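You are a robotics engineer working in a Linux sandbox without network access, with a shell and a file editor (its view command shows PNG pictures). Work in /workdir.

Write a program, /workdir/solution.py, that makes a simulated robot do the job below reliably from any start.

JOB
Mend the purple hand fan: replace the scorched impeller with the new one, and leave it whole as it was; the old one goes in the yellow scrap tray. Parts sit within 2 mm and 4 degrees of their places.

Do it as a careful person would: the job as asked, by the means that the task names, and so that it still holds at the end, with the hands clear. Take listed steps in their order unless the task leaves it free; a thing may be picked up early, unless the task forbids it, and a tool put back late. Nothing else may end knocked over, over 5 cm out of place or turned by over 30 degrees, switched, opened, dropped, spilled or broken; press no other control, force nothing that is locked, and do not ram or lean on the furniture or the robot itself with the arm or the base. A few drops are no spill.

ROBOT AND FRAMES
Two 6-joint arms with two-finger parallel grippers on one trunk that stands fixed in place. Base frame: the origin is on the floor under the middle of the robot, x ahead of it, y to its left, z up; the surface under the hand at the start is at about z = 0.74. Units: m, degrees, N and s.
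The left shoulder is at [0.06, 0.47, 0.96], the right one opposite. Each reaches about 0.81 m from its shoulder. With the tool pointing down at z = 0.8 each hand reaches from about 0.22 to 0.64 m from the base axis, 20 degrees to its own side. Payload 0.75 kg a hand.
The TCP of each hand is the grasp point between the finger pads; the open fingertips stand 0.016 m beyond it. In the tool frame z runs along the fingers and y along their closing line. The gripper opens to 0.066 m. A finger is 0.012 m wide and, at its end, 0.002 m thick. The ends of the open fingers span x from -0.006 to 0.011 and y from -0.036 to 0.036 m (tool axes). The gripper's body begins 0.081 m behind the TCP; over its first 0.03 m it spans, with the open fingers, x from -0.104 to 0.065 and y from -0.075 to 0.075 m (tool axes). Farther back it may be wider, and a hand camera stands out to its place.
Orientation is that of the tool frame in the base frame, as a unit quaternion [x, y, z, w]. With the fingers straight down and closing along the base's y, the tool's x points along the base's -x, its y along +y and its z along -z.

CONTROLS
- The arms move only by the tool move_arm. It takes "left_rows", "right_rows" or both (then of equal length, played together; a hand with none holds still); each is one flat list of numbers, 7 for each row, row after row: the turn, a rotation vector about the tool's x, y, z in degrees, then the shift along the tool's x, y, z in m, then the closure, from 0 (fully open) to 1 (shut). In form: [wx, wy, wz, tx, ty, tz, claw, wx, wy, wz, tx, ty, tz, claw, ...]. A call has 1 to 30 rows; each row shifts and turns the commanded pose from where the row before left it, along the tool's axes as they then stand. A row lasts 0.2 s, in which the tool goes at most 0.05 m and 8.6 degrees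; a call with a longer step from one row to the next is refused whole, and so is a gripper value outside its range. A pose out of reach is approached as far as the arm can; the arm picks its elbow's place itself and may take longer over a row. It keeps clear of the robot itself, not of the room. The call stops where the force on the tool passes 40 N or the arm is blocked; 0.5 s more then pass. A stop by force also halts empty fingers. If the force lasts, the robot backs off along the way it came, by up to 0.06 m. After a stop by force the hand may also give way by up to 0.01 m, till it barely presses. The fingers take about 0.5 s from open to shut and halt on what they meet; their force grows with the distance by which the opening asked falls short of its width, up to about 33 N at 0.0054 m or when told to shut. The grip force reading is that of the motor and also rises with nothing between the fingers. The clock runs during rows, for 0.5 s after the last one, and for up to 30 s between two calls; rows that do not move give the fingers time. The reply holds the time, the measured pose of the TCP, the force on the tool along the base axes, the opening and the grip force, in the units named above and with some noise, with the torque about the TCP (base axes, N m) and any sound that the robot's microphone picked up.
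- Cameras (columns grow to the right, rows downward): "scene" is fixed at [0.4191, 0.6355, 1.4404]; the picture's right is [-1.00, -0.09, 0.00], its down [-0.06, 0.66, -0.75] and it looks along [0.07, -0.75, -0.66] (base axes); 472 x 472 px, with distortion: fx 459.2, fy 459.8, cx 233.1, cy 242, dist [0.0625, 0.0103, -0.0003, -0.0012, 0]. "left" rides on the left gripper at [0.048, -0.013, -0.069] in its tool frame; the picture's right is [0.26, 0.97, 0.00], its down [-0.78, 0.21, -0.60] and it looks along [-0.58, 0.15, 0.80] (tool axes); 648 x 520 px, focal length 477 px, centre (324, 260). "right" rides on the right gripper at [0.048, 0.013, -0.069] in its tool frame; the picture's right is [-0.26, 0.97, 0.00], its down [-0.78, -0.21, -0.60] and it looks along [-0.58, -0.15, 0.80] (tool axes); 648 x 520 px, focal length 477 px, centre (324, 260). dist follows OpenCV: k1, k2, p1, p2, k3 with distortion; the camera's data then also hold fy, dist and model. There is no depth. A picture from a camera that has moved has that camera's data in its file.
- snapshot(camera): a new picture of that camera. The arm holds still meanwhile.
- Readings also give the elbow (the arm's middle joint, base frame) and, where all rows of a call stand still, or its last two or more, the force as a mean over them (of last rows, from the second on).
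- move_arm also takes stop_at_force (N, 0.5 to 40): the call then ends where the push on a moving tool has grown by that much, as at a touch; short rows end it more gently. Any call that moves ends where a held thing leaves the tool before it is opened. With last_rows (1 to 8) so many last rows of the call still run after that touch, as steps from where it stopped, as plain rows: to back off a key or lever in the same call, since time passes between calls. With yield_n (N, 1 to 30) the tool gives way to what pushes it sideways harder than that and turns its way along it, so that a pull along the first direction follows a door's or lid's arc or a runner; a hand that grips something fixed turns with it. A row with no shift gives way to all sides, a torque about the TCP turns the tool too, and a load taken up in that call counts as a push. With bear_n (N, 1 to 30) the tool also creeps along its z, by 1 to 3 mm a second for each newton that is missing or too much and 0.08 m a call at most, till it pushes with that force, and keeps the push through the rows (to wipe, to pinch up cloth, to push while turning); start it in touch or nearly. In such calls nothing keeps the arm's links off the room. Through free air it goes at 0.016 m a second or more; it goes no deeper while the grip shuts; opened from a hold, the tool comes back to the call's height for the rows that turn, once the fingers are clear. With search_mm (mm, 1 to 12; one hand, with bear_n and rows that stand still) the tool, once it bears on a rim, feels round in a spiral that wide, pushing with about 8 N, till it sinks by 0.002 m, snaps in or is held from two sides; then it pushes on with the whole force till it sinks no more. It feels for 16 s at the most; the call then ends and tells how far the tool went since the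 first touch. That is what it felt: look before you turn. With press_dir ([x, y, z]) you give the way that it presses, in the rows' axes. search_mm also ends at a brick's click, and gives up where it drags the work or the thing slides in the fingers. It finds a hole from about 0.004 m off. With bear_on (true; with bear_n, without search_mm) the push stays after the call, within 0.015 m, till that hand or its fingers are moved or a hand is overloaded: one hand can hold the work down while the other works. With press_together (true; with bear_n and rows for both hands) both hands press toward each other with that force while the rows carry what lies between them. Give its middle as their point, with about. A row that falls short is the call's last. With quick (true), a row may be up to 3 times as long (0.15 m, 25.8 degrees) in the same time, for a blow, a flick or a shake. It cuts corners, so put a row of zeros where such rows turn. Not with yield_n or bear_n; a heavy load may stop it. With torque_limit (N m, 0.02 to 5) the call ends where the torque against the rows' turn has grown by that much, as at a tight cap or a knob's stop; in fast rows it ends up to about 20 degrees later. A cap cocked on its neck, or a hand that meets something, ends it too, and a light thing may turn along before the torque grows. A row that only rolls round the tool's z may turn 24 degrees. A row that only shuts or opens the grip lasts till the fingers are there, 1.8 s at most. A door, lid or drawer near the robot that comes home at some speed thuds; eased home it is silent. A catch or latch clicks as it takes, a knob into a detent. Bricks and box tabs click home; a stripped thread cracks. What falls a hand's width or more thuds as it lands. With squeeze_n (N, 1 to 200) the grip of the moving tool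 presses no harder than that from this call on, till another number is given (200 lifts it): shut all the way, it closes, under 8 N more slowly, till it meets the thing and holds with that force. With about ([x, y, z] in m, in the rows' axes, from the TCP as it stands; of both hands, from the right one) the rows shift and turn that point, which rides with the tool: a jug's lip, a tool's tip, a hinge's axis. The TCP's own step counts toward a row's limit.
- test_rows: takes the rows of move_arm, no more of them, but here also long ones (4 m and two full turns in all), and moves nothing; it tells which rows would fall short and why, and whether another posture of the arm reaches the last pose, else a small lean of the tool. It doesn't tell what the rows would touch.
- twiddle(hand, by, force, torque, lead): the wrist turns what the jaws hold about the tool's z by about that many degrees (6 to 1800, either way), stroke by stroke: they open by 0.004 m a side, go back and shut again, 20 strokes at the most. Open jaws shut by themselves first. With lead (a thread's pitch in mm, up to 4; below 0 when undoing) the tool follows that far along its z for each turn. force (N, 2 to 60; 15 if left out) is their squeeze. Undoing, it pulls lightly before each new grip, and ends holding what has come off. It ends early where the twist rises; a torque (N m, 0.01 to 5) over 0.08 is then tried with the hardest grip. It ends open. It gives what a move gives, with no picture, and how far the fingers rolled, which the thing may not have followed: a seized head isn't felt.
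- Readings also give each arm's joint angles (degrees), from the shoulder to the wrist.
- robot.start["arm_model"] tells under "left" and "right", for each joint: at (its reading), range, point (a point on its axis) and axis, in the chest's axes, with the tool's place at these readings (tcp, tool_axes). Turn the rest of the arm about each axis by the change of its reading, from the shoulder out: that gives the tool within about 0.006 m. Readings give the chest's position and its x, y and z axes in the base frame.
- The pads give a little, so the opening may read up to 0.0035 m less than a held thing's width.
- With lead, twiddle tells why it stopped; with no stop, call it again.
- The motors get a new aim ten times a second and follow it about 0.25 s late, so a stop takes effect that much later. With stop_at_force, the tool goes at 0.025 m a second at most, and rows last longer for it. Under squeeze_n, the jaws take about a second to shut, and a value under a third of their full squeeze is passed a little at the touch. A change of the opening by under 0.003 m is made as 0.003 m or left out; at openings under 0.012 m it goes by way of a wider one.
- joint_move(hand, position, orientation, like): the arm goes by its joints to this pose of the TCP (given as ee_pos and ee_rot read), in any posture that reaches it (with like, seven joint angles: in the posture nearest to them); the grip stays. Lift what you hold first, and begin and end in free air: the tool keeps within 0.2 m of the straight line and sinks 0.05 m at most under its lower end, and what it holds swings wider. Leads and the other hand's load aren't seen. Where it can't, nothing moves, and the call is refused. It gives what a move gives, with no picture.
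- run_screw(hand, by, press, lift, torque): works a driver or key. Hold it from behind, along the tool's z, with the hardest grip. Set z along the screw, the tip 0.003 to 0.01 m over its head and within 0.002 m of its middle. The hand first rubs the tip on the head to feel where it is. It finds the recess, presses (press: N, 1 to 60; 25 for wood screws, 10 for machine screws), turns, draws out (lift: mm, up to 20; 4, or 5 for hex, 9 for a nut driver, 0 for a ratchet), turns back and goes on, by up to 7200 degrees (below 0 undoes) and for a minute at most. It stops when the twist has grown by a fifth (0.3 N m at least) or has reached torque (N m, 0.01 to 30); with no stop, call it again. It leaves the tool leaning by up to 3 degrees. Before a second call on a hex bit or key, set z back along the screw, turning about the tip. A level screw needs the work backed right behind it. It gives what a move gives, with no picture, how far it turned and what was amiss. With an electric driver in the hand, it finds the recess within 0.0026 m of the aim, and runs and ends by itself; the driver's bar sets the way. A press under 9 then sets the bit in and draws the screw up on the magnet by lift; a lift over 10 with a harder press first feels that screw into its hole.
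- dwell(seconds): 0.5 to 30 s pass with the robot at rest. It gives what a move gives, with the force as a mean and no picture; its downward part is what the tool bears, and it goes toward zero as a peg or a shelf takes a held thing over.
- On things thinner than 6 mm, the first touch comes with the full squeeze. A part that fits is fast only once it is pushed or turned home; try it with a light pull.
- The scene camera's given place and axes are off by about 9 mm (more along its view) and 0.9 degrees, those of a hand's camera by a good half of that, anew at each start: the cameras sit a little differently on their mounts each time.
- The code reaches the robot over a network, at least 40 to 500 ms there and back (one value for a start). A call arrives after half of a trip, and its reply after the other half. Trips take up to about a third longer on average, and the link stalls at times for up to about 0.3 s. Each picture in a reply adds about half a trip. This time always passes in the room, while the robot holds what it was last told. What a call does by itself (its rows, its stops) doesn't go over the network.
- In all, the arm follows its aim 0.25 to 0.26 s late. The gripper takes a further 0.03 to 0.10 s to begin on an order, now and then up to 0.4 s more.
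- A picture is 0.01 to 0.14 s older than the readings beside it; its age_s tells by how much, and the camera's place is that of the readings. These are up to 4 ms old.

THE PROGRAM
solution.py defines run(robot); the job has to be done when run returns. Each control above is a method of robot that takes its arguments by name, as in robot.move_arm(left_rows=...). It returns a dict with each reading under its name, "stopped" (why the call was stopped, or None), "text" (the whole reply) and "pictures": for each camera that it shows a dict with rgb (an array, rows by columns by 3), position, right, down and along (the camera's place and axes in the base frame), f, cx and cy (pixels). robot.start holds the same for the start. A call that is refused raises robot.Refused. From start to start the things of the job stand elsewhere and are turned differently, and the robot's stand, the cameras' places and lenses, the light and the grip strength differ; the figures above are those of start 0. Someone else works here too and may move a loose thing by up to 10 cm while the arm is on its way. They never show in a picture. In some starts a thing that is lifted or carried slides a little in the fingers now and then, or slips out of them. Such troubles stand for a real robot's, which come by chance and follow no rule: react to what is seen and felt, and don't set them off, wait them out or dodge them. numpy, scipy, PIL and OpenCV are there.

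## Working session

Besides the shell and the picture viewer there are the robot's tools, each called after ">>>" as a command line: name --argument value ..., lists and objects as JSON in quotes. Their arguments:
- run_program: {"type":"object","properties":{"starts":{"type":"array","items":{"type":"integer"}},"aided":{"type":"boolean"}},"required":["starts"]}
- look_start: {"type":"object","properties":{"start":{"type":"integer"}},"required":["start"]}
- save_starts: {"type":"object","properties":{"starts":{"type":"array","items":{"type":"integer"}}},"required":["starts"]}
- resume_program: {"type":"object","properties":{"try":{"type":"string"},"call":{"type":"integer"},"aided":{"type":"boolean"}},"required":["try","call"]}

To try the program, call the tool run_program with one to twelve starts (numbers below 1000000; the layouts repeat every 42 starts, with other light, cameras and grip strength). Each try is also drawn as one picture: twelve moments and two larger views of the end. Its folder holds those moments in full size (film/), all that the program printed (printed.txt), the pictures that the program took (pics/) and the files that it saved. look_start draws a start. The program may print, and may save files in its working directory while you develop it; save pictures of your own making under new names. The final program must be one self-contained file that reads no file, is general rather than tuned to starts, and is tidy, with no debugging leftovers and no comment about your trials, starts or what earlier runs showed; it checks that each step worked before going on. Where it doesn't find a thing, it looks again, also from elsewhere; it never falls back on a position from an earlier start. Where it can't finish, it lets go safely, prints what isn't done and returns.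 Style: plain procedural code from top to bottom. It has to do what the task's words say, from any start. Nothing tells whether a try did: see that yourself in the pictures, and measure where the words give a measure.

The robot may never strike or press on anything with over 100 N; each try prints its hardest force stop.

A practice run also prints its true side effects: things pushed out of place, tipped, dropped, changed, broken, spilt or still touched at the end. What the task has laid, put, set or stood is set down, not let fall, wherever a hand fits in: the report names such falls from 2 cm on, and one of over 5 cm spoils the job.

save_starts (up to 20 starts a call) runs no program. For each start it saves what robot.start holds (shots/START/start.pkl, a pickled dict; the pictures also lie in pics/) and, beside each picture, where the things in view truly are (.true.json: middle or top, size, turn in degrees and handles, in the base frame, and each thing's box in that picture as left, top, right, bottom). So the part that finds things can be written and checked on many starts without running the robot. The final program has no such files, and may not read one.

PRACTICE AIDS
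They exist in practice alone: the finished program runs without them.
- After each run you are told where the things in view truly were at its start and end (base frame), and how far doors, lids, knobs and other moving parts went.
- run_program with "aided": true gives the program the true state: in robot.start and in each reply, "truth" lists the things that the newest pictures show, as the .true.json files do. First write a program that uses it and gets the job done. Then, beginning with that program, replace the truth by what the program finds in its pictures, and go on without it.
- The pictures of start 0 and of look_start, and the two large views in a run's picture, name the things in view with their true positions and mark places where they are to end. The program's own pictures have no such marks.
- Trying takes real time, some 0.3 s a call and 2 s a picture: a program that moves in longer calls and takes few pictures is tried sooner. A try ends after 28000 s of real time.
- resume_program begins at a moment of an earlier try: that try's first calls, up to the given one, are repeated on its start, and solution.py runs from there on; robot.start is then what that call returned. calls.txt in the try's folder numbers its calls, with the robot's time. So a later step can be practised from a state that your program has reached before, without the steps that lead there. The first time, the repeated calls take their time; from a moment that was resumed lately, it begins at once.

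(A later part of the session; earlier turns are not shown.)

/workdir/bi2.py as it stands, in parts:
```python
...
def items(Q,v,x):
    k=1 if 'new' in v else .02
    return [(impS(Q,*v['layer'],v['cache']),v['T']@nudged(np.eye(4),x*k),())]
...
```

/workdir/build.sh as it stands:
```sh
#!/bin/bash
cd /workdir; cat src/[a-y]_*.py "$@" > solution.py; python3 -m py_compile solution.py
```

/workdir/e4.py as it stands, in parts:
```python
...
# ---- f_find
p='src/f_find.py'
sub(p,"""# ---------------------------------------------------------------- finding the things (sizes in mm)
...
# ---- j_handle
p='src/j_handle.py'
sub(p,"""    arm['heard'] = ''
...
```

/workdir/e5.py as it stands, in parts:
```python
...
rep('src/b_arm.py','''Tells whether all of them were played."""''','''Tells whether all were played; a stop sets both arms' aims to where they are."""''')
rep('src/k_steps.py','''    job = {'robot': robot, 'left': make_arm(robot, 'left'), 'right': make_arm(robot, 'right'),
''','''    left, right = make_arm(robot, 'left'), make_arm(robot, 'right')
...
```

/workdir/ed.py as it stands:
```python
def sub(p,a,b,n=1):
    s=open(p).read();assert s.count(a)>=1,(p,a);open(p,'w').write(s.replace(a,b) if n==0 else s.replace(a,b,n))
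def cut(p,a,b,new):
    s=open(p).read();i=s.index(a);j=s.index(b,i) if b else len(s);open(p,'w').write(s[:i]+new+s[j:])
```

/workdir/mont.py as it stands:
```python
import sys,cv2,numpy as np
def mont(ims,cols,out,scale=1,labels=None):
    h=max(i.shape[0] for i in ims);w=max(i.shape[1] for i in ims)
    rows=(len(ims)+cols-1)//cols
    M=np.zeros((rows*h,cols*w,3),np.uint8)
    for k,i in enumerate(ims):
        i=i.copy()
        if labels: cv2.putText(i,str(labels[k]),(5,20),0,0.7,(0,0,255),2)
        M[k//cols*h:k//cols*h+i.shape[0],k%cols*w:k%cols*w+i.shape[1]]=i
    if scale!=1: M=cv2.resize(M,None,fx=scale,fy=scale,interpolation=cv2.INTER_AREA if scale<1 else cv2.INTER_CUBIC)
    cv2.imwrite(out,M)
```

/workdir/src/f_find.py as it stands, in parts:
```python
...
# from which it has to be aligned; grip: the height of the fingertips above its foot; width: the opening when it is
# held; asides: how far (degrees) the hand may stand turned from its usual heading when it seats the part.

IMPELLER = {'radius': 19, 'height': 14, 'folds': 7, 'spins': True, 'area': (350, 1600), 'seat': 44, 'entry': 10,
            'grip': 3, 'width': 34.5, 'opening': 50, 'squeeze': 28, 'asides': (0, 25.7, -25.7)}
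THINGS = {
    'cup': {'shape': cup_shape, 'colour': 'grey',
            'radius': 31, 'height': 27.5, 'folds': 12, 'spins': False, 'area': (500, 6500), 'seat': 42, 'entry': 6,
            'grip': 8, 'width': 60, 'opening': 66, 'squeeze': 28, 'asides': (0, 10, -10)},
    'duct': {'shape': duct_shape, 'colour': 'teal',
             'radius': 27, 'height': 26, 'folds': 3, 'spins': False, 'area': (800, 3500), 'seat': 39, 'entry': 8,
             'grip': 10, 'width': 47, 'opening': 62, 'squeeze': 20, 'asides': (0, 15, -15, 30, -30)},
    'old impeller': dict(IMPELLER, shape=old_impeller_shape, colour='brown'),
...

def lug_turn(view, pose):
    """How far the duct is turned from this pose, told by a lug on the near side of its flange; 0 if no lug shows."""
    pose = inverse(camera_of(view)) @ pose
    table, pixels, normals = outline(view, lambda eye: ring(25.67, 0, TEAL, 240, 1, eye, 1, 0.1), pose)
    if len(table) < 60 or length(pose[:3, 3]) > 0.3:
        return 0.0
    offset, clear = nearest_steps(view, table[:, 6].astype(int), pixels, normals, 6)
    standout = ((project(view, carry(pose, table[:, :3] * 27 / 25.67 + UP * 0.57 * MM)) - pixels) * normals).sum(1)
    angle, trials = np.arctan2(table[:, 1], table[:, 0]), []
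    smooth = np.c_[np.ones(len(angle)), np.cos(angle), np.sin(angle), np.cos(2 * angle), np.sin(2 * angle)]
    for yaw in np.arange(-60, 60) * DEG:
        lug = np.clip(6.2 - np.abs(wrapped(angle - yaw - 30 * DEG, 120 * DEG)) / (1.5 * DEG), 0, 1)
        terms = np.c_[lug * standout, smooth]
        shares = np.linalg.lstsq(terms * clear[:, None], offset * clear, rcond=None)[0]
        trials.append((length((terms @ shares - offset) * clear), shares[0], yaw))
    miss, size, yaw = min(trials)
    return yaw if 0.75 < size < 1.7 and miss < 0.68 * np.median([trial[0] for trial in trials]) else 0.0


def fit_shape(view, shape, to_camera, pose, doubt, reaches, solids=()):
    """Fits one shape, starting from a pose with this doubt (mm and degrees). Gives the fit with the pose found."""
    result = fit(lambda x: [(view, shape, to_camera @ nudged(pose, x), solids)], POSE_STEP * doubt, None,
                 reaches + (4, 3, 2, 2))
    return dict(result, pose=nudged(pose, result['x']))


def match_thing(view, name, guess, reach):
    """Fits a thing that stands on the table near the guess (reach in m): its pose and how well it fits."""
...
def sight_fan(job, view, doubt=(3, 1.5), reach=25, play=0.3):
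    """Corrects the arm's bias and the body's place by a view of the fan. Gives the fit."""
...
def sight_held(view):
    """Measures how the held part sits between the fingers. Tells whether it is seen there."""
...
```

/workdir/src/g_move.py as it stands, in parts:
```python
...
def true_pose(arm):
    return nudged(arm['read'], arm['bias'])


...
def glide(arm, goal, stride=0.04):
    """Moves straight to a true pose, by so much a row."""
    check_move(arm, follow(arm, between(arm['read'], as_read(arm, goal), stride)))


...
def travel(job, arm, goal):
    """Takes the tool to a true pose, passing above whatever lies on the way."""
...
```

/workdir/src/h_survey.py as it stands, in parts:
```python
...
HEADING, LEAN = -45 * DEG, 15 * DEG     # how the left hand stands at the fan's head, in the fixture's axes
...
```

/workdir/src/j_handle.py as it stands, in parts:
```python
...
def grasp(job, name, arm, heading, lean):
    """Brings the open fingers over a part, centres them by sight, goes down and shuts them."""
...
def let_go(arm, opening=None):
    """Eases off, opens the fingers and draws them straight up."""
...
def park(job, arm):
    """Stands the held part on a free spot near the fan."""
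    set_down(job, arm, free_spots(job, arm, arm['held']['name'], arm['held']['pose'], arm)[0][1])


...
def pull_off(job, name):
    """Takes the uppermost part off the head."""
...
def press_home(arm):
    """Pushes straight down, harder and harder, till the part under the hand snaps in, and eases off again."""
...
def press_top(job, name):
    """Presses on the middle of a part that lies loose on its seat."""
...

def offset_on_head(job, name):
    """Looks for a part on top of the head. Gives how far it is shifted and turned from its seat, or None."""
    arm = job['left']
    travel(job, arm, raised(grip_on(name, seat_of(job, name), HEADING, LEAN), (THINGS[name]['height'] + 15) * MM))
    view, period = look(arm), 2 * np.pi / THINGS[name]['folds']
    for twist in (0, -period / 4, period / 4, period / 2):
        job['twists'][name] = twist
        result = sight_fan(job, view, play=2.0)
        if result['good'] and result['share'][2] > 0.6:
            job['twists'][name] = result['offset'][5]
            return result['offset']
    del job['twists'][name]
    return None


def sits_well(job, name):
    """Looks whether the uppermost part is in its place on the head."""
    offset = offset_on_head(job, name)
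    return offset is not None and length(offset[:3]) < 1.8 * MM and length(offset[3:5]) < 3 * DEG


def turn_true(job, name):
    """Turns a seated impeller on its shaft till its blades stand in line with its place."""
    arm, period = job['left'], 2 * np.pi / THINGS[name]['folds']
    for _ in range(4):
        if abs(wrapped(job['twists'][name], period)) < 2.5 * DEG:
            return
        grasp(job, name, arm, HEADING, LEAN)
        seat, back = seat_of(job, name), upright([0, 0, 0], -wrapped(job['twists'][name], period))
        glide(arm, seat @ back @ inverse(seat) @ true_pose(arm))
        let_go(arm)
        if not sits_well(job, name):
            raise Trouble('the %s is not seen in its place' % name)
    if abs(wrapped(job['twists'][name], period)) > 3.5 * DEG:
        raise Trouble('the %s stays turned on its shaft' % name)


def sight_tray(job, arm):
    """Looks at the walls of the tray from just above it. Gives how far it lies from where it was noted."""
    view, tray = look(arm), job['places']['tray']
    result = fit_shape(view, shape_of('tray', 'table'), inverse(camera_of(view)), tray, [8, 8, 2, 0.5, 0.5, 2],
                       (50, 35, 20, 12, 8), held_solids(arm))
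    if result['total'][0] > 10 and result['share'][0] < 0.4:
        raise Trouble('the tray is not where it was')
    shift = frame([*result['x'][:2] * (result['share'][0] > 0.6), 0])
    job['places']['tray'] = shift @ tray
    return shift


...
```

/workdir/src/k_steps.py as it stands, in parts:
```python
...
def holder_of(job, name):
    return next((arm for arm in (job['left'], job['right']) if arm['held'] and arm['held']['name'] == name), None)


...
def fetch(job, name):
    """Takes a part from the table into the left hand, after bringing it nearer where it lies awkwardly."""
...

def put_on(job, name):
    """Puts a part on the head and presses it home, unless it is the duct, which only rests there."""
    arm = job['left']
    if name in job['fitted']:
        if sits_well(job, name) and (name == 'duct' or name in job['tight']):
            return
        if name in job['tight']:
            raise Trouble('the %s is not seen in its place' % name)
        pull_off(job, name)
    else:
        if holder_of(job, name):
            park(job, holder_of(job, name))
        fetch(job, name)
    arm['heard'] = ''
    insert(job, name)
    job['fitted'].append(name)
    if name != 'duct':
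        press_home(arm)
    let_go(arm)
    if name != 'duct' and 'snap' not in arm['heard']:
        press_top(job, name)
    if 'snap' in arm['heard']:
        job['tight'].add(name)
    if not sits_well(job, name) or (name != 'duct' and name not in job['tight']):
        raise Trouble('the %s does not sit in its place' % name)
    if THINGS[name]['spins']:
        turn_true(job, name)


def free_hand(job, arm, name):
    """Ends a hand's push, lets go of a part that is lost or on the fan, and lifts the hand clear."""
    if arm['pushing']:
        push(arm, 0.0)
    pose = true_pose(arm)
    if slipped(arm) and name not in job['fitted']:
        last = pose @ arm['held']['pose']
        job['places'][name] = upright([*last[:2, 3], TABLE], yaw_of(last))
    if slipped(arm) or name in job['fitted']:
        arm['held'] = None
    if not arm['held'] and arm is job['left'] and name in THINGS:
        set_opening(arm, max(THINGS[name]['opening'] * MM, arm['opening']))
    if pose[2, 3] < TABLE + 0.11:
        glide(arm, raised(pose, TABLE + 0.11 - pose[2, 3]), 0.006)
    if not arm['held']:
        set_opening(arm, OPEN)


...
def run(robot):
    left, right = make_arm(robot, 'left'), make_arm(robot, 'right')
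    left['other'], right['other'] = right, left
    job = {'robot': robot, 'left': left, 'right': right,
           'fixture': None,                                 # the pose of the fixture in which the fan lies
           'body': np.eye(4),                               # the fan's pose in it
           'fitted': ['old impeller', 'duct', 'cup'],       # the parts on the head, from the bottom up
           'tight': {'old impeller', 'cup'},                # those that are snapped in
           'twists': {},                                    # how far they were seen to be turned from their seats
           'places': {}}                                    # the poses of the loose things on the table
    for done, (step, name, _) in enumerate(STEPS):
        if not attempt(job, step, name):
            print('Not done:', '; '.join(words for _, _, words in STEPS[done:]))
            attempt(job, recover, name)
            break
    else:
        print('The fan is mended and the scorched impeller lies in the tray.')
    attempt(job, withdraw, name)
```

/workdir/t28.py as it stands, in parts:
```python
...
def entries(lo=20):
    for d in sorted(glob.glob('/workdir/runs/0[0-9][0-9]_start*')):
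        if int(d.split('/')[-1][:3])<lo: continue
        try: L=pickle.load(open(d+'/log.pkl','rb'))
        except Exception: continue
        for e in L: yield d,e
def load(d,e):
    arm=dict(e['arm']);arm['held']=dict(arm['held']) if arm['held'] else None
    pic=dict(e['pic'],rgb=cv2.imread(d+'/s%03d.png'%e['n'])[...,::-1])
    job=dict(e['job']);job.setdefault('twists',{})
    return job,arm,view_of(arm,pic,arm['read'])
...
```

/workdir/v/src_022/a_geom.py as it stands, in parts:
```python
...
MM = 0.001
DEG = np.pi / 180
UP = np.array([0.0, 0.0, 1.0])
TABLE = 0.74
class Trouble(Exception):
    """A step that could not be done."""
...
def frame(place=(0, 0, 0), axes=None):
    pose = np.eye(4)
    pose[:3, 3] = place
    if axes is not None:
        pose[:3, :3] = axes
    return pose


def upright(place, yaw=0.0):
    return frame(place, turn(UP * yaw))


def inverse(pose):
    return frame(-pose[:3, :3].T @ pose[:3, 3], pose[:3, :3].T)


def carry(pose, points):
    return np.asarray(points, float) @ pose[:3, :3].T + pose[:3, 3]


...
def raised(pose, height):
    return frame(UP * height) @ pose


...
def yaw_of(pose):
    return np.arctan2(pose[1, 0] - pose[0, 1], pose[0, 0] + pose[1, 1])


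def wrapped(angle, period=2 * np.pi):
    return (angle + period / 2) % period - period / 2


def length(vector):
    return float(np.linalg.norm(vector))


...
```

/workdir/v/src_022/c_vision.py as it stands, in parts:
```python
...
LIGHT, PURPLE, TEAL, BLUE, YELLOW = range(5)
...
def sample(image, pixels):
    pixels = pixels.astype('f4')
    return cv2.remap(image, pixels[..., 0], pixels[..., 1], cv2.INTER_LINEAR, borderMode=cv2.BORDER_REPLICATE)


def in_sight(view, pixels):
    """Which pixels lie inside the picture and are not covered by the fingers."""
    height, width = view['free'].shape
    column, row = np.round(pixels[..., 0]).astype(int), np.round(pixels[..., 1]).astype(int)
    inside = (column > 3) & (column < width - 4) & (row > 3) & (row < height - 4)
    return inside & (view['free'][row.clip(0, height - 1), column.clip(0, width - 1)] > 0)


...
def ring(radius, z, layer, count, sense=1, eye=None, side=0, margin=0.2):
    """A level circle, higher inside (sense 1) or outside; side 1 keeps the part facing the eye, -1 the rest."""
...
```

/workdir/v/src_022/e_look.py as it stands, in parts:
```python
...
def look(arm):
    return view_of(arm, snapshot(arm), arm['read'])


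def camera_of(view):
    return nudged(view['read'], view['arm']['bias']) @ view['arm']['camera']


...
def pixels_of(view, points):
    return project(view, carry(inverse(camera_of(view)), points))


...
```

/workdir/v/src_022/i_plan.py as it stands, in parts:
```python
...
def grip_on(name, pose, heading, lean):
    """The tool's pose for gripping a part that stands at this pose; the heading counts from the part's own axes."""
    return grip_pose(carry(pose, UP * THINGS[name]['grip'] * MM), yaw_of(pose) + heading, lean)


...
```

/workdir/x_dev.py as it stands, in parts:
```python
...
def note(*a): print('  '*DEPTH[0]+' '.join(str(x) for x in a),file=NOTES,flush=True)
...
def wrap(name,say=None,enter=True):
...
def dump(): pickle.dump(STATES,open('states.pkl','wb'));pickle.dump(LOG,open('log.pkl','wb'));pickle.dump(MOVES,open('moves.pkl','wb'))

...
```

```bash
cd /workdir; cp -r src v/src_028; python3 - <<'E'
from ed import *
J='src/j_handle.py';K='src/k_steps.py';F='src/f_find.py'
cut(J,"def offset_on_head","def sits_well",'''def offset_on_head(job, name):
    """Looks for a part on top of the head and notes its twist. Gives its offset from its seat, or None."""
    arm, thing = job['left'], THINGS[name]
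    stand = seat_of(job, name) @ upright([0, 0, 0], HEADING) @ frame([-thing['aback'] * MM, 0, 0])
    travel(job, arm, raised(grip_on(name, stand, 0, LEAN), (thing['height'] + 15) * MM))
    view, period = look(arm), 2 * np.pi / thing['folds']
    for twist in (0, -period / 4, period / 4, period / 2):
        job['twists'][name] = twist
        result = sight_fan(job, view, play=2.0)
        if result['good'] and result['share'][2] > 0.6:
            offset = result['offset']
            twist = lug_turn(view, seat_of(job, name) @ frame(offset[:3])) if name == 'duct' else offset[5]
            job['twists'][name] = wrapped(twist, period)
            return offset
    del job['twists'][name]
    return None


''')
cut(J,"def turn_true","def sight_tray",'''def turn_true(job, name):
    """Turns a seated part about the shaft, in four strokes at the most, till it stands in line with its place."""
    arm = job['left']
    while abs(job['twists'][name]) > 2.5 * DEG and job['strokes'].count(name) < 4:
        job['strokes'].append(name)
        stroke = np.clip(job['twists'][name], -26 * DEG, 26 * DEG)
        grasp(job, name, arm, HEADING + stroke - job['twists'][name], LEAN)
        seat = seat_of(job, name)
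        glide(arm, seat @ upright([0, 0, 0], -stroke) @ inverse(seat) @ true_pose(arm))
        let_go(arm)
        if not sits_well(job, name):
            raise Trouble('the %s is not seen in its place' % name)
    if abs(job['twists'][name]) > 4 * DEG:
        print('Not done: turn the %s into line with its place' % name)


''')
cut(K,"def put_on","def free_hand",'''def seat_held(job, name):
    """Puts the held part on the head and presses it home, unless it is the duct, which only rests there."""
    arm = job['left']
    arm['heard'] = ''
    insert(job, name)
    job['fitted'].append(name)
    if name != 'duct':
        press_home(arm)
    let_go(arm)
    if name != 'duct' and 'snap' not in arm['heard']:
        press_top(job, name)
    if 'snap' in arm['heard']:
        job['tight'].add(name)
    if not is_home(job, name):
        raise Trouble('the %s does not sit in its place' % name)


def is_home(job, name):
    return sits_well(job, name) and (name == 'duct' or name in job['tight'])


def put_on(job, name):
    """Fits a part on the head, from the table or from where it lies badly on the head."""
    if name not in job['fitted']:
        if holder_of(job, name):
            park(job, holder_of(job, name))
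        fetch(job, name)
        seat_held(job, name)
    elif not is_home(job, name):
        if name in job['tight']:
            raise Trouble('the %s is not seen in its place' % name)
        pull_off(job, name)
        seat_held(job, name)
    if name != 'cup':
        turn_true(job, name)


''')
sub(K,"""           'places': {}} ""","""           'strokes': [],                                   # the part turned by each stroke that was to mend a twist
           'places': {}} """)
sub(F,"""# held; asides: how far (degrees) the hand may stand turned from its usual heading when it seats the part.""","""# held; asides: how far (degrees) the hand may stand turned from its usual heading when it seats the part;
# aback: how far behind the head the hand stands to look at the seated part.""")
sub(F,"'asides': (0, 25.7, -25.7)}","'asides': (0, 25.7, -25.7), 'aback': 0}")
sub(F,"'asides': (0, 10, -10)}","'asides': (0, 10, -10), 'aback': 0}")
sub(F,"'asides': (0, 15, -15, 30, -30)}","'asides': (0, 15, -15, 30, -30), 'aback': 20}")
E
cat > x_tw2.py <<'E'

TW={'n':0,'on':0.0}
_insert=insert;_seat_of=seat_of
def seat_of(job,name): return _seat_of(job,name)@upright([0,0,0],TW['on'])
def insert(job,name):
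    if name=='duct' and not TW['n']:
        TW['n']=1;TW['on']=np.random.default_rng(int(abs(job['robot'].start['left_ee_pos'][0])*1e4)).choice([4,-6,9,-14,20,-27,33,-42,50])*DEG;note('!! Trouble INJECTED twist',TW['on']/DEG)
    try: return _insert(job,name)
    finally: TW['on']=0.0
wrap('lug_turn',lambda r,*a:'%.1f'%(r/DEG),False)
E
./build.sh x_dev.py x_tw2.py; awk 'length>120' src/*.py
```

```text
(no output)
```

>>> run_program --starts '[0,2,5,8,11,14]' --aided true

```text
start 0: the program ran to its end; ended at 412 s after 293 calls; force stops 0; side effects: none; picture: runs/029_start0/film.png
truly, at the start (base frame, m): air duct middle [0.455, 0.095, 0.792], turned -90.0 degrees; new impeller middle [0.58, 0.071, 0.747], turned -72.0 degrees; rear cup middle [0.455, 0.095, 0.796], turned -90.0 degrees; scorched impeller middle [0.455, 0.095, 0.791], turned -90.0 degrees; yellow scrap tray top [0.57, -0.055, 0.744], turned -90.0 degrees; rejected hand fan middle [0.455, 0.038, 0.768], turned -90.0 degrees; yellow scrap tray middle [0.57, -0.055, 0.752], turned -90.0 degrees; guide pillar middle [0.56, -0.378, 0.766], turned -90.0 degrees
truly, at the end (base frame, m): air duct middle [0.455, 0.094, 0.792], turned -117.0 degrees; new impeller middle [0.456, 0.095, 0.791], turned -90.0 degrees; rear cup middle [0.456, 0.095, 0.796], turned -91.0 degrees; scorched impeller middle [0.574, -0.054, 0.751], turned -135.0 degrees; yellow scrap tray top [0.57, -0.055, 0.744], turned -90.0 degrees; guide pillar middle [0.56, -0.378, 0.766], turned -90.0 degrees; guide pillar middle [0.56, -0.423, 0.766], turned -90.0 degrees; guide pillar middle [0.56, -0.468, 0.766], turned -90.0 degrees; pillar block middle [0.56, -0.445, 0.748], turned -90.0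 degrees; guide pillar middle [0.56, -0.513, 0.766], turned -90.0 degrees; rejected hand fan middle [0.455, 0.038, 0.768], turned -90.0 degrees; core insert middle [0.645, -0.43, 0.756], turned -90.0 degrees
The fan is mended and the scorched impeller lies in the tray.

start 2: the program ran to its end; ended at 366 s after 264 calls; force stops 0; side effects: none; picture: runs/029_start2/film.png
truly, at the start (base frame, m): air duct middle [0.405, 0.095, 0.792], turned -90.0 degrees; new impeller middle [0.25, 0.003, 0.747], turned -24.0 degrees; rear cup middle [0.405, 0.095, 0.796], turned -90.0 degrees; scorched impeller middle [0.405, 0.095, 0.791], turned -90.0 degrees; yellow scrap tray top [0.52, -0.055, 0.744], turned -90.0 degrees; rejected hand fan middle [0.405, 0.038, 0.768], turned -90.0 degrees; yellow scrap tray middle [0.52, -0.055, 0.752], turned -90.0 degrees; guide pillar middle [0.51, -0.377, 0.766], turned -90.0 degrees
truly, at the end (base frame, m): air duct middle [0.405, 0.095, 0.792], turned -90.0 degrees; new impeller middle [0.405, 0.094, 0.791], turned 65.0 degrees; rear cup middle [0.405, 0.094, 0.796], turned -90.0 degrees; scorched impeller middle [0.536, -0.061, 0.751], turned -93.0 degrees; yellow scrap tray top [0.52, -0.054, 0.744], turned -90.0 degrees; guide pillar middle [0.51, -0.377, 0.766], turned -90.0 degrees; guide pillar middle [0.51, -0.422, 0.766], turned -90.0 degrees; guide pillar middle [0.51, -0.467, 0.766], turned -90.0 degrees; pillar block middle [0.51, -0.445, 0.748], turned -90.0 degrees; guide pillar middle [0.51, -0.512, 0.766], turned -90.0 degrees; core insert middle [0.595, -0.43, 0.756], turned -90.0 degrees; rejected hand fan middle [0.405, 0.037, 0.768], turned -90.0 degrees; core insert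 middle [0.595, -0.505, 0.756], turned -90.0 degrees
The fan is mended and the scorched impeller lies in the tray.

start 5: the program ran to its end; ended at 363 s after 246 calls; force stops 0; side effects: none; picture: runs/029_start5/film.png
truly, at the start (base frame, m): air duct middle [0.405, 0.095, 0.792], turned -90.0 degrees; new impeller middle [0.299, 0.001, 0.747], turned 123.0 degrees; rear cup middle [0.405, 0.095, 0.796], turned -90.0 degrees; scorched impeller middle [0.405, 0.095, 0.791], turned -90.0 degrees; yellow scrap tray top [0.52, -0.055, 0.744], turned -90.0 degrees; yellow scrap tray middle [0.52, -0.055, 0.752], turned -90.0 degrees; rejected hand fan middle [0.405, 0.038, 0.768], turned -90.0 degrees; guide pillar middle [0.51, -0.377, 0.766], turned -90.0 degrees; guide pillar middle [0.51, -0.422, 0.766], turned -90.0 degrees; pillar block middle [0.51, -0.445, 0.748], turned -90.0 degrees; hand fan leaflet middle [0.751, 0.027, 0.873], turned -104.0 degrees
truly, at the end (base frame, m): air duct middle [0.405, 0.095, 0.792], turned -40.0 degrees; new impeller middle [0.405, 0.095, 0.791], turned 116.0 degrees; rear cup middle [0.405, 0.095, 0.796], turned -91.0 degrees; scorched impeller middle [0.535, -0.062, 0.751], turned -94.0 degrees; yellow scrap tray top [0.519, -0.052, 0.744], turned -90.0 degrees; guide pillar middle [0.51, -0.377, 0.766], turned -90.0 degrees; guide pillar middle [0.51, -0.422, 0.766], turned -90.0 degrees; guide pillar middle [0.51, -0.467, 0.766], turned -90.0 degrees; pillar block middle [0.51, -0.445, 0.748], turned -90.0 degrees; guide pillar middle [0.51, -0.512, 0.766], turned -90.0 degrees; core insert middle [0.595, -0.43, 0.756], turned -90.0 degrees; rejected hand fan middle [0.405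, 0.038, 0.768], turned -90.0 degrees; core insert middle [0.595, -0.505, 0.756], turned -90.0 degrees
The fan is mended and the scorched impeller lies in the tray.

start 8: the program ran to its end; ended at 380 s after 242 calls; force stops 0; side effects: none; picture: runs/029_start8/film.png
truly, at the start (base frame, m): air duct middle [0.355, 0.095, 0.792], turned -90.0 degrees; new impeller middle [0.465, 0.181, 0.747], turned -47.0 degrees; rear cup middle [0.355, 0.095, 0.796], turned -90.0 degrees; scorched impeller middle [0.355, 0.095, 0.791], turned -90.0 degrees; yellow scrap tray top [0.47, -0.055, 0.744], turned -90.0 degrees; rejected hand fan middle [0.355, 0.038, 0.768], turned -90.0 degrees; yellow scrap tray middle [0.47, -0.055, 0.752], turned -90.0 degrees; hand fan leaflet middle [0.669, 0.022, 0.873], turned -90.0 degrees; guide pillar middle [0.46, -0.378, 0.766], turned -90.0 degrees; guide pillar middle [0.46, -0.423, 0.766], turned -90.0 degrees
truly, at the end (base frame, m): air duct middle [0.356, 0.095, 0.792], turned -104.0 degrees; new impeller middle [0.356, 0.095, 0.791], turned -38.0 degrees; rear cup middle [0.356, 0.095, 0.796], turned -91.0 degrees; scorched impeller middle [0.48, -0.057, 0.751], turned -82.0 degrees; yellow scrap tray top [0.467, -0.052, 0.744], turned -90.0 degrees; guide pillar middle [0.46, -0.378, 0.766], turned -90.0 degrees; guide pillar middle [0.46, -0.423, 0.766], turned -90.0 degrees; guide pillar middle [0.46, -0.468, 0.766], turned -90.0 degrees; pillar block middle [0.46, -0.445, 0.748], turned -90.0 degrees; guide pillar middle [0.46, -0.513, 0.766], turned -90.0 degrees; core insert middle [0.545, -0.43, 0.756], turned -90.0 degrees; core insert middle [0.545, -0.505, 0.756], turned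 -90.0 degrees; rejected hand fan middle [0.355, 0.038, 0.768], turned -90.0 degrees; yellow scrap tray middle [0.467, -0.052, 0.752], turned -90.0 degrees
The fan is mended and the scorched impeller lies in the tray.

start 11: the program ran to its end; ended at 461 s after 291 calls; force stops 0; side effects: none; picture: runs/029_start11/film.png
truly, at the start (base frame, m): air duct middle [0.405, 0.145, 0.792], turned -90.0 degrees; new impeller middle [0.237, 0.1, 0.747], turned 102.0 degrees; rear cup middle [0.405, 0.145, 0.796], turned -90.0 degrees; scorched impeller middle [0.405, 0.145, 0.791], turned -90.0 degrees; yellow scrap tray top [0.52, -0.005, 0.744], turned -90.0 degrees; rejected hand fan middle [0.405, 0.088, 0.768], turned -90.0 degrees; yellow scrap tray middle [0.52, -0.005, 0.752], turned -90.0 degrees; guide pillar middle [0.51, -0.328, 0.766], turned -90.0 degrees; hand fan leaflet middle [0.687, 0.075, 0.873], turned -90.0 degrees; guide pillar middle [0.51, -0.373, 0.766], turned -90.0 degrees
truly, at the end (base frame, m): air duct middle [0.405, 0.145, 0.792], turned -104.0 degrees; new impeller middle [0.405, 0.145, 0.791], turned 167.0 degrees; rear cup middle [0.405, 0.145, 0.796], turned -90.0 degrees; scorched impeller middle [0.532, -0.006, 0.751], turned -76.0 degrees; yellow scrap tray top [0.519, -0.006, 0.744], turned -90.0 degrees; guide pillar middle [0.51, -0.373, 0.766], turned -90.0 degrees; guide pillar middle [0.51, -0.328, 0.766], turned -90.0 degrees; guide pillar middle [0.51, -0.418, 0.766], turned -90.0 degrees; pillar block middle [0.51, -0.395, 0.748], turned -90.0 degrees; guide pillar middle [0.51, -0.463, 0.766], turned -90.0 degrees; rejected hand fan middle [0.405, 0.088, 0.768], turned -90.0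 degrees; core insert middle [0.595, -0.38, 0.756], turned -90.0 degrees; core insert middle [0.595, -0.455, 0.756], turned -90.0 degrees
The fan is mended and the scorched impeller lies in the tray.

start 14: the program ran to its end; ended at 364 s after 253 calls; force stops 0; side effects: none; picture: runs/029_start14/film.png
truly, at the start (base frame, m): air duct middle [0.455, 0.145, 0.792], turned -90.0 degrees; new impeller middle [0.36, 0.113, 0.747], turned 10.0 degrees; rear cup middle [0.455, 0.145, 0.796], turned -90.0 degrees; scorched impeller middle [0.455, 0.145, 0.791], turned -90.0 degrees; yellow scrap tray top [0.57, -0.005, 0.744], turned -90.0 degrees; rejected hand fan middle [0.455, 0.088, 0.768], turned -90.0 degrees; yellow scrap tray middle [0.57, -0.005, 0.752], turned -90.0 degrees; guide pillar middle [0.56, -0.327, 0.766], turned -90.0 degrees; hand fan leaflet middle [0.772, 0.049, 0.873], turned -97.0 degrees
truly, at the end (base frame, m): air duct middle [0.456, 0.145, 0.792], turned -86.0 degrees; new impeller middle [0.456, 0.145, 0.791], turned 14.0 degrees; rear cup middle [0.456, 0.145, 0.796], turned -90.0 degrees; scorched impeller middle [0.586, -0.019, 0.751], turned -87.0 degrees; yellow scrap tray top [0.57, -0.001, 0.744], turned -90.0 degrees; guide pillar middle [0.56, -0.372, 0.766], turned -90.0 degrees; guide pillar middle [0.56, -0.327, 0.766], turned -90.0 degrees; guide pillar middle [0.56, -0.417, 0.766], turned -90.0 degrees; pillar block middle [0.56, -0.395, 0.748], turned -90.0 degrees; guide pillar middle [0.56, -0.462, 0.766], turned -90.0 degrees; rejected hand fan middle [0.455, 0.088, 0.768], turned -90.0 degrees; core insert middle [0.645, -0.38, 0.756], turned -90.0 degrees; core insert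 middle [0.645, -0.455, 0.756], turned -90.0 degrees
The fan is mended and the scorched impeller lies in the tray.
```

```bash
cd /workdir; for s in 0 2 5 8 11 14; do echo == $s; awk '/\* insert  duct/{f=1} /put_on  cup/{f=0} f' runs/029_start$s/notes.txt | grep -A200 "let_go" | grep "^ *# s\|lug_turn" | cut -c1-70 | tr -s ' ' | tr '\n' ';'; echo; done
cat > t29.py <<'E'
from t28 import *
from mont import mont
S=[]
for d,e in entries(29):
    t=e['truth'].get('air duct');a=e['arm'];j=e['job']
    if not t or j['fixture'] is None or e['hand']!='left' or a['held'] or j['fitted']!=['new impeller','duct']: continue
    off=carry(inverse(j['fixture']),a['read'][:3,3])/MM
    if not(12<length(off[:2])<40 and off[2]>95): continue
    job,arm,view=load(d,e);r=sight_fan(job,view,play=2.0)
    S.append(dict(d=d,n=e['n'],view=view,pose=seat_of(job,'duct')@frame(r['offset'][:3]),true=wrapped((t['yaw']+90)*DEG,120*DEG)))
pickle.dump(S,open('v/lugs.pkl','wb'));ims=[]
for s in S:
    v=s['view'];c=pixels_of(v,s['pose'][:3,3]).astype(int)
    im=cv2.getRectSubPix((255*(v['rgb'][...,::-1]/255)**.7).astype('u1'),(230,150),(float(c[0]),float(c[1]-45)))
    ims.append(cv2.resize(cv2.rotate(im,cv2.ROTATE_180),None,fx=2,fy=2,interpolation=cv2.INTER_CUBIC))
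mont(ims,3,'v/o.png',labels=['%s %d: %.0f %.0f'%(s['d'][-7:],s['n'],s['true']/DEG,lug_turn(s['view'],s['pose'])/DEG) for s in S])
E
python3 t29.py
```

```text
== 0
 # s46 c251 duct(456 94 39 y-27 t0) new(455 94 44 y0 t0) fan(455 37 6; = lug_turn 0.0;
== 2
 # s38 c201 duct(405 94 39 y9 t0) new(405 94 44 y155 t0) fan(405 37 6; = lug_turn 8.0; # s39 c204; # s40 c206; # s41 c218 duct(405 94 39 y1 t0); = lug_turn 0.0;
== 5
 # s39 c207 duct(405 95 39 y50 t0); = lug_turn 0.0;
== 8
 # s38 c205 duct(356 95 39 y-14 t0) fan(356 38 6 y0 t0); = lug_turn 0.0;
== 11
 # s40 c239 duct(406 145 39 y-16 t0) new(406 145 44 y257 t0) fan(406 ; = lug_turn 0.0;
== 14
 # s38 c212 duct(456 144 39 y4 t0); = lug_turn 0.0;
```

View /workdir/v/o.png

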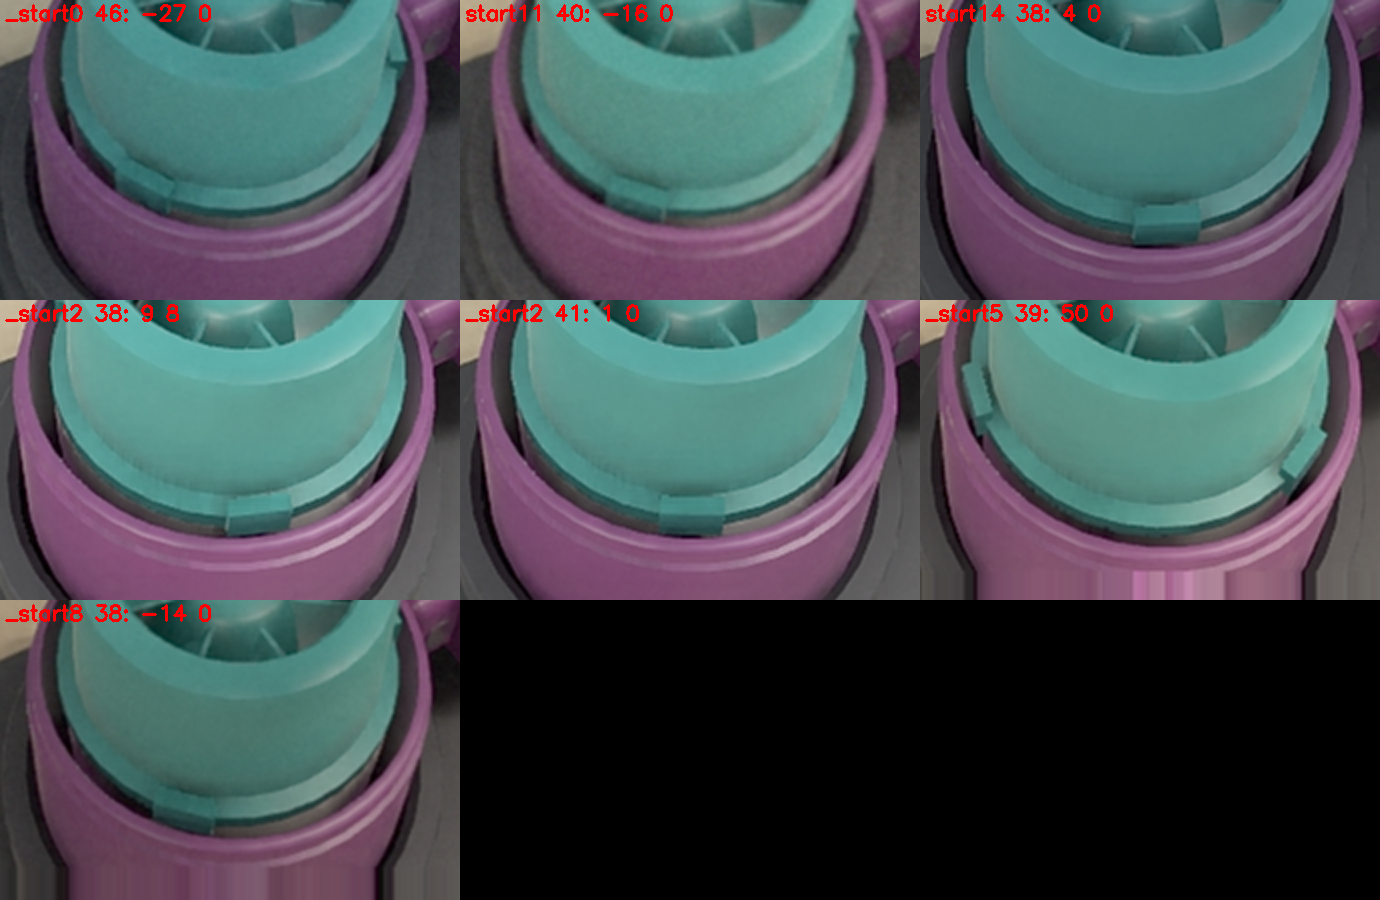

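```bash
cd /workdir; cat > t30.py <<'E'
from t28 import *
S=[]
old=lug_turn
import builtins
g=globals()
for d,e in entries(20):
    t=e['truth'].get('air duct');a=e['arm'];j=e['job']
    if not t or j['fixture'] is None or t['tilt']>4: continue
    names=[f[0] for f in e['fits']]
    held=a['held'] and a['held']['name']=='duct'
    kind=None
    if held and e['n']%2==0: kind='hand'
    elif 'duct' in j['places'] and any('match_thing' in n for n in names) and not a['held']:
        p=j['places']['duct'];v=dict(arm=a,read=a['read'],f=e['pic']['f'],centre=np.array([e['pic']['cx'],e['pic']['cy']]))
        u=pixels_of(v,p[:3,3])
        if 200<u[0]<480 and 20<u[1]<330 and length((a['read'][:3,3]-p[:3,3])[:2])<.1: kind='table'
    elif not a['held'] and j['fitted'][-1:]==['duct'] and e['hand']=='left' and length((a['read'][:3,3]-j['fixture'][:3,3])[:2])<.04: kind='fan'
    if not kind: continue
    job,arm,view=load(d,e);true=yaw_of(job['fixture'])+(t['yaw']+90)*DEG
    if kind=='hand':
        if not sight_held(view): continue
        pose=true_pose(arm)@arm['held']['pose']
    elif kind=='fan':
        r=sight_fan(job,view,play=2.0)
        if not r['good']: continue
        pose=seat_of(job,'duct')@frame(r['offset'][:3])
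    else:
        import t28;t28.lug_turn=lambda *a:0.0
        pose,share=match_thing(view,'duct',upright([*p[:2,3],TABLE],yaw_of(p)),.02);t28.lug_turn=old
        if share<.6: continue
    o=old(view,pose)
    view={k:v for k,v in view.items() if k in('layers','f','centre','free','arm','read')};view['layers']=view['layers'].astype('f2')
    view['layers'][[1,3,4]]=0
    S.append(dict(kind=kind,d=d[-11:],n=e['n'],layers=view.pop('layers')[[0,2]],view=view,pose=pose,true=wrapped(true-yaw_of(pose),120*DEG),old=o))
pickle.dump(S,open('/tmp/lugs.pkl','wb'));import collections;print(collections.Counter(s['kind'] for s in S))
E
time python3 t30.py; ls -la /tmp/lugs.pkl
```

```text
Counter({'table': 296, 'fan': 221, 'hand': 167})
-rw-r--r-- 1 agent agent 1153260329 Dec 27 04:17 /tmp/lugs.pkl
real	1m25.809s
user	1m20.099s
sys	0m7.473s
```

```bash
cd /workdir; cat > t31.py <<'E'
from t28 import *
S=pickle.load(open('/tmp/lugs.pkl','rb'))
def scores(view,teal,pose,half=8.0,band=4,rows=((27,1),(27,1.7),(27,2.4),(27,3.1),(26.5,3.3))):
    angles=np.arange(720)*0.5*DEG
    out=np.c_[np.cos(angles),np.sin(angles),0*angles]
    pixels=pixels_of(view,carry(pose,np.array([out*r+UP*z for r,z in rows])*MM))
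    eye=carry(inverse(pose),camera_of(view)[:3,3])
    seen=in_sight(view,pixels).all(0)&(np.abs(wrapped(angles-np.arctan2(eye[1],eye[0])))<80*DEG)
    level=sample(teal,pixels).mean(0)
    b=int(band*2);h=int(half*2)
    rise=sum(np.roll(level,-k)-np.roll(level,k) for k in range(1,b+1))/b
    ok=np.all([np.roll(seen,k) for k in(-h-b,0,h+b)],0)
    a,c=np.roll(rise,h),-np.roll(rise,-h)
    return np.roll((a+c-0.5*np.abs(a-c))*ok,-60).reshape(3,240),np.roll(ok,-60).reshape(3,240)
def test(show=False,**k):
    R={}
    for s in S:
        sc,ok=scores(s['view'],s['layers'][1].astype('f4'),s['pose'],**k)
        m=sc.sum(0)/np.maximum(ok.sum(0),1);y=wrapped(m.argmax()*.5*DEG,120*DEG)
        far=np.abs(wrapped(np.arange(240)*.5*DEG-y,120*DEG))>8*DEG
        vis=ok[:,int(round(s['true']/DEG*2))%240].any()
        R.setdefault(s['kind'],[]).append((wrapped(y-s['true'],120*DEG)/DEG,m.max(),m[far].max(),vis,(s['old']-s['true'])/DEG,s['old']!=0,s['d'],s['n']))
    for kind,r in R.items():
        a=np.array([x[:6] for x in r],float);v=a[:,3]>0;good=v&(np.abs(a[:,0])<4)
        print(kind,len(a),'vis',v.sum(),'good',good.sum(),'err %.2f %.2f'%(a[good,0].mean(),a[good,0].std()),'score good',np.percentile(a[good,1],[0,5,50]).round(3)*100,'second',np.percentile(a[good,2],[50,95,100]).round(3)*100,'bad',np.sort(a[~good,1])[::-1][:6]*100, 'old %d %.2f'%(a[:,5].sum(),a[a[:,5]>0,4].std() if a[:,5].any() else 0))
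        if show: print([(x[6],x[7],round(x[0],1),round(x[1],3)) for x in sorted(r,key=lambda x:-abs(x[0])*(x[1]>.04))[:8]])
if __name__=='__main__':
    test(True)
    for k in (dict(half=7),dict(half=9),dict(band=2),dict(band=3),dict(rows=((27,1),(27,1.7),(27,2.4)))): print(k);test(**k)
E
time python3 t31.py
```

```text
fan 221 vis 10 good 9 err -0.07 0.31 score good [14.8 14.8 21.5] second [3.  3.6 3.8] bad [6.4 3.1 2.9 2.7 2.6 2.4] old 2 3.18
[('/029_start5', 39, np.float64(4.2), np.float64(0.064)), ('029_start14', 38, np.float64(-0.5), np.float64(0.242)), ('/029_start2', 41, np.float64(-0.4), np.float64(0.186)), ('/029_start2', 38, np.float64(-0.4), np.float64(0.215)), ('029_start11', 40, np.float64(0.4), np.float64(0.148)), ('024_start97', 15, np.float64(0.2), np.float64(0.312)), ('021_start55', 15, np.float64(0.2), np.float64(0.289)), ('/029_start8', 38, np.float64(-0.2), np.float64(0.163))]
hand 167 vis 148 good 138 err -0.05 0.56 score good [ 7.9 10.8 49.2] second [ 8.  12.8 22. ] bad [21.8 12.8 12.5 12.3 11.7 11.1] old 49 1.97
[('25_start102', 40, np.float64(-59.2), np.float64(0.104)), ('25_start103', 40, np.float64(56.0), np.float64(0.052)), ('027_start96', 16, np.float64(-43.3), np.float64(0.082)), ('020_start53', 36, np.float64(-43.0), np.float64(0.042)), ('020_start45', 36, np.float64(41.3), np.float64(0.09)), ('020_start45', 16, np.float64(40.9), np.float64(0.1)), ('020_start50', 16, np.float64(37.4), np.float64(0.05)), ('020_start53', 16, np.float64(32.8), np.float64(0.05))]
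table 296 vis 76 good 75 err 0.14 0.57 score good [ 9.5 13.2 17.7] second [3.4 5.2 6.9] bad [9.2 5.2 3.6 2.4 2.3 2.1] old 37 0.87
[('029_start11', 34, np.float64(-23.9), np.float64(0.092)), ('/029_start0', 18, np.float64(-3.0), np.float64(0.052)), ('022_start69', 42, np.float64(1.5), np.float64(0.195)), ('021_start43', 45, np.float64(1.3), np.float64(0.193)), ('022_start63', 33, np.float64(-1.2), np.float64(0.168)), ('023_start91', 32, np.float64(1.1), np.float64(0.123)), ('020_start21', 31, np.float64(-1.0), np.float64(0.18)), ('020_start14', 32, np.float64(-1.0), np.float64(0.15))]
{'half': 7}
fan 221 vis 10 good 9 err 0.04 0.27 score good [ 9.4  9.6 16. ] second [2.1 3.3 3.5] bad [6.4 2.7 2.6 2.4 2.4 2.4] old 2 3.18
hand 167 vis 148 good 129 err -0.03 0.46 score good [ 7.8  9.8 36.8] second [ 7.6 13.3 22.1] bad [19.7 13.2 12.6 12.3 12.1 11.6] old 49 1.97
table 296 vis 76 good 75 err 0.09 0.55 score good [ 8.6 11.1 14.3] second [3.1 4.7 7.1] bad [9.6 5.5 5.4 3.7 2.8 2.4] old 37 0.87
{'half': 9}
fan 221 vis 10 good 10 err 0.10 0.24 score good [ 7.8 11.6 21.6] second [2.8 4.3 4.5] bad [3.3 3.  2.9 2.9 2.8 2.5] old 2 3.18
hand 167 vis 148 good 142 err 0.18 0.69 score good [ 7.7 11.3 51.3] second [ 8.4 13.2 21.7] bad [14.2 12.7 12.3 12.2 10.5 10.4] old 49 1.97
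table 296 vis 76 good 75 err 0.24 0.60 score good [ 8.3 13.2 17.4] second [3.4 5.3 6.1] bad [9.9 9.9 3.7 2.3 2.  1.8] old 37 0.87
{'band': 2}
fan 221 vis 10 good 9 err -0.24 0.84 score good [ 7.8  9.  16.4] second [2.7 3.4 3.5] bad [5.2 4.  2.4 2.4 2.3 2.3] old 2 3.18
hand 167 vis 148 good 135 err -0.01 0.37 score good [ 7.3 11.2 43.2] second [ 7.  11.1 16.8] bad [23.3 13.8 11.5 11.2 11.1 10.7] old 49 1.97
table 296 vis 76 good 75 err 0.13 0.55 score good [ 8.2 10.9 14.3] second [2.9 4.1 4.9] bad [7.6 5.6 3.3 2.6 2.6 2.5] old 37 0.87
{'band': 3}
fan 221 vis 10 good 9 err -0.02 0.27 score good [11.9 12.4 20. ] second [3.3 3.6 3.7] bad [6.1 3.7 2.9 2.4 2.3 2.2] old 2 3.18
hand 167 vis 148 good 137 err 0.00 0.45 score good [ 8.1 11.4 47.8] second [ 7.6 12.3 19.8] bad [25.  12.6 12.1 11.9 11.6 10.8] old 49 1.97
table 296 vis 76 good 75 err 0.12 0.55 score good [ 9.1 12.4 16.7] second [3.3 4.8 6.1] bad [7.5 5.5 3.2 2.8 2.4 2.4] old 37 0.87
{'rows': ((27, 1), (27, 1.7), (27, 2.4))}
fan 221 vis 10 good 9 err -0.02 0.27 score good [18.1 18.4 27.8] second [1.9 3.1 3.1] bad [5.1 3.8 3.1 3.1 2.8 2.8] old 2 3.18
hand 167 vis 148 good 127 err -0.02 0.64 score good [11.6 14.8 71.7] second [ 9.1 17.3 21.8] bad [30.1 17.3 17.  16.9 16.7 16.3] old 49 1.97
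table 296 vis 76 good 76 err 0.04 0.54 score good [12.8 22.  28.1] second [ 2.8  4.6 10. ] bad [12.2  6.8  3.2  2.3  2.2  2.1] old 37 0.87
real	0m5.863s
user	0m5.456s
sys	0m0.574s
```

```bash
cd /workdir; python3 - <<'E'
from ed import *
cut('src/f_find.py',"def lug_turn","def fit_shape",'''def lug_turn(view, pose):
    """How far the duct is turned from this pose, told by a lug on the near side of its flange; 0 if no lug shows."""
    circles = np.array([ring(27, z, TEAL, 720)[:, :3] for z in (1, 1.7, 2.4)])
    pixels, eye = pixels_of(view, carry(pose, circles)), carry(inverse(pose), camera_of(view)[:3, 3])
    angles = np.arctan2(circles[0, :, 1], circles[0, :, 0])
    seen = in_sight(view, pixels).all(0) & (np.abs(wrapped(angles - np.arctan2(eye[1], eye[0]))) < 80 * DEG)
    teal = sample(view['layers'][TEAL], pixels).mean(0)
    rise = np.mean([np.roll(teal, -k) - np.roll(teal, k) for k in range(1, 9)], axis=0)
    sides = np.array([np.roll(rise, 17), -np.roll(rise, -17)])
    scores = (sides.mean(0) + sides.min(0)) * (np.roll(seen, 25) & np.roll(seen, -25))
    return wrapped(angles[scores.argmax()] - 30 * DEG, 120 * DEG) if scores.max() > 0.08 else 0.0


''')
E
cat > t32.py <<'E'
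from t28 import *
S=pickle.load(open('/tmp/lugs.pkl','rb'));R={}
for s in S:
    v=dict(s['view'],layers={2:s['layers'][1].astype('f4')});y=lug_turn(v,s['pose'])
    R.setdefault(s['kind'],[]).append((wrapped(y-s['true'],120*DEG)/DEG,y!=0,s['true']/DEG,s['d'],s['n']))
for k,r in R.items():
    a=np.array([x[:3] for x in r],float);v=a[:,1]>0;g=v&(np.abs(a[:,0])<4)
    print(k,len(a),'found',v.sum(),'good',g.sum(),'%.2f %.2f'%(a[g,0].mean(),a[g,0].std()),[(x[3],x[4],round(float(x[0]),1),round(float(x[2]))) for x in sorted(r,key=lambda x:-abs(x[0]))[:7]])
E
python3 t32.py; python3 t29.py
```

```text
fan 221 found 14 good 13 0.07 0.45 [('/029_start2', 39, -9.0, 9), ('/029_start2', 40, -8.9, 9), ('/029_start5', 39, 5.4, 50), ('027_start93', 49, 2.1, -2), ('020_start44', 41, 2.0, -2), ('021_start52', 54, 1.9, -2), ('023_start70', 38, -1.8, 2)]
hand 167 found 159 good 131 0.05 0.78 [('25_start102', 40, -59.9, -1), ('027_start96', 40, -59.6, 0), ('020_start50', 16, 58.7, 0), ('25_start103', 40, 56.7, 1), ('020_start45', 36, 54.1, -1), ('020_start53', 36, 52.7, 0), ('022_start63', 16, 52.5, -2)]
table 296 found 81 good 81 0.14 0.54 [('029_start11', 35, 10.1, -10), ('020_start44', 37, 2.5, -2), ('020_start44', 36, 2.5, -2), ('027_start95', 18, -2.1, 2), ('027_start93', 44, 2.1, -2), ('027_start93', 45, 2.1, -2), ('027_start94', 18, -1.8, 2)]
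```

```bash
cd /workdir; rm -f /tmp/lugs.pkl; ./build.sh x_dev.py x_tw2.py; awk 'length>120' src/*.py
```

```text
(no output)
```

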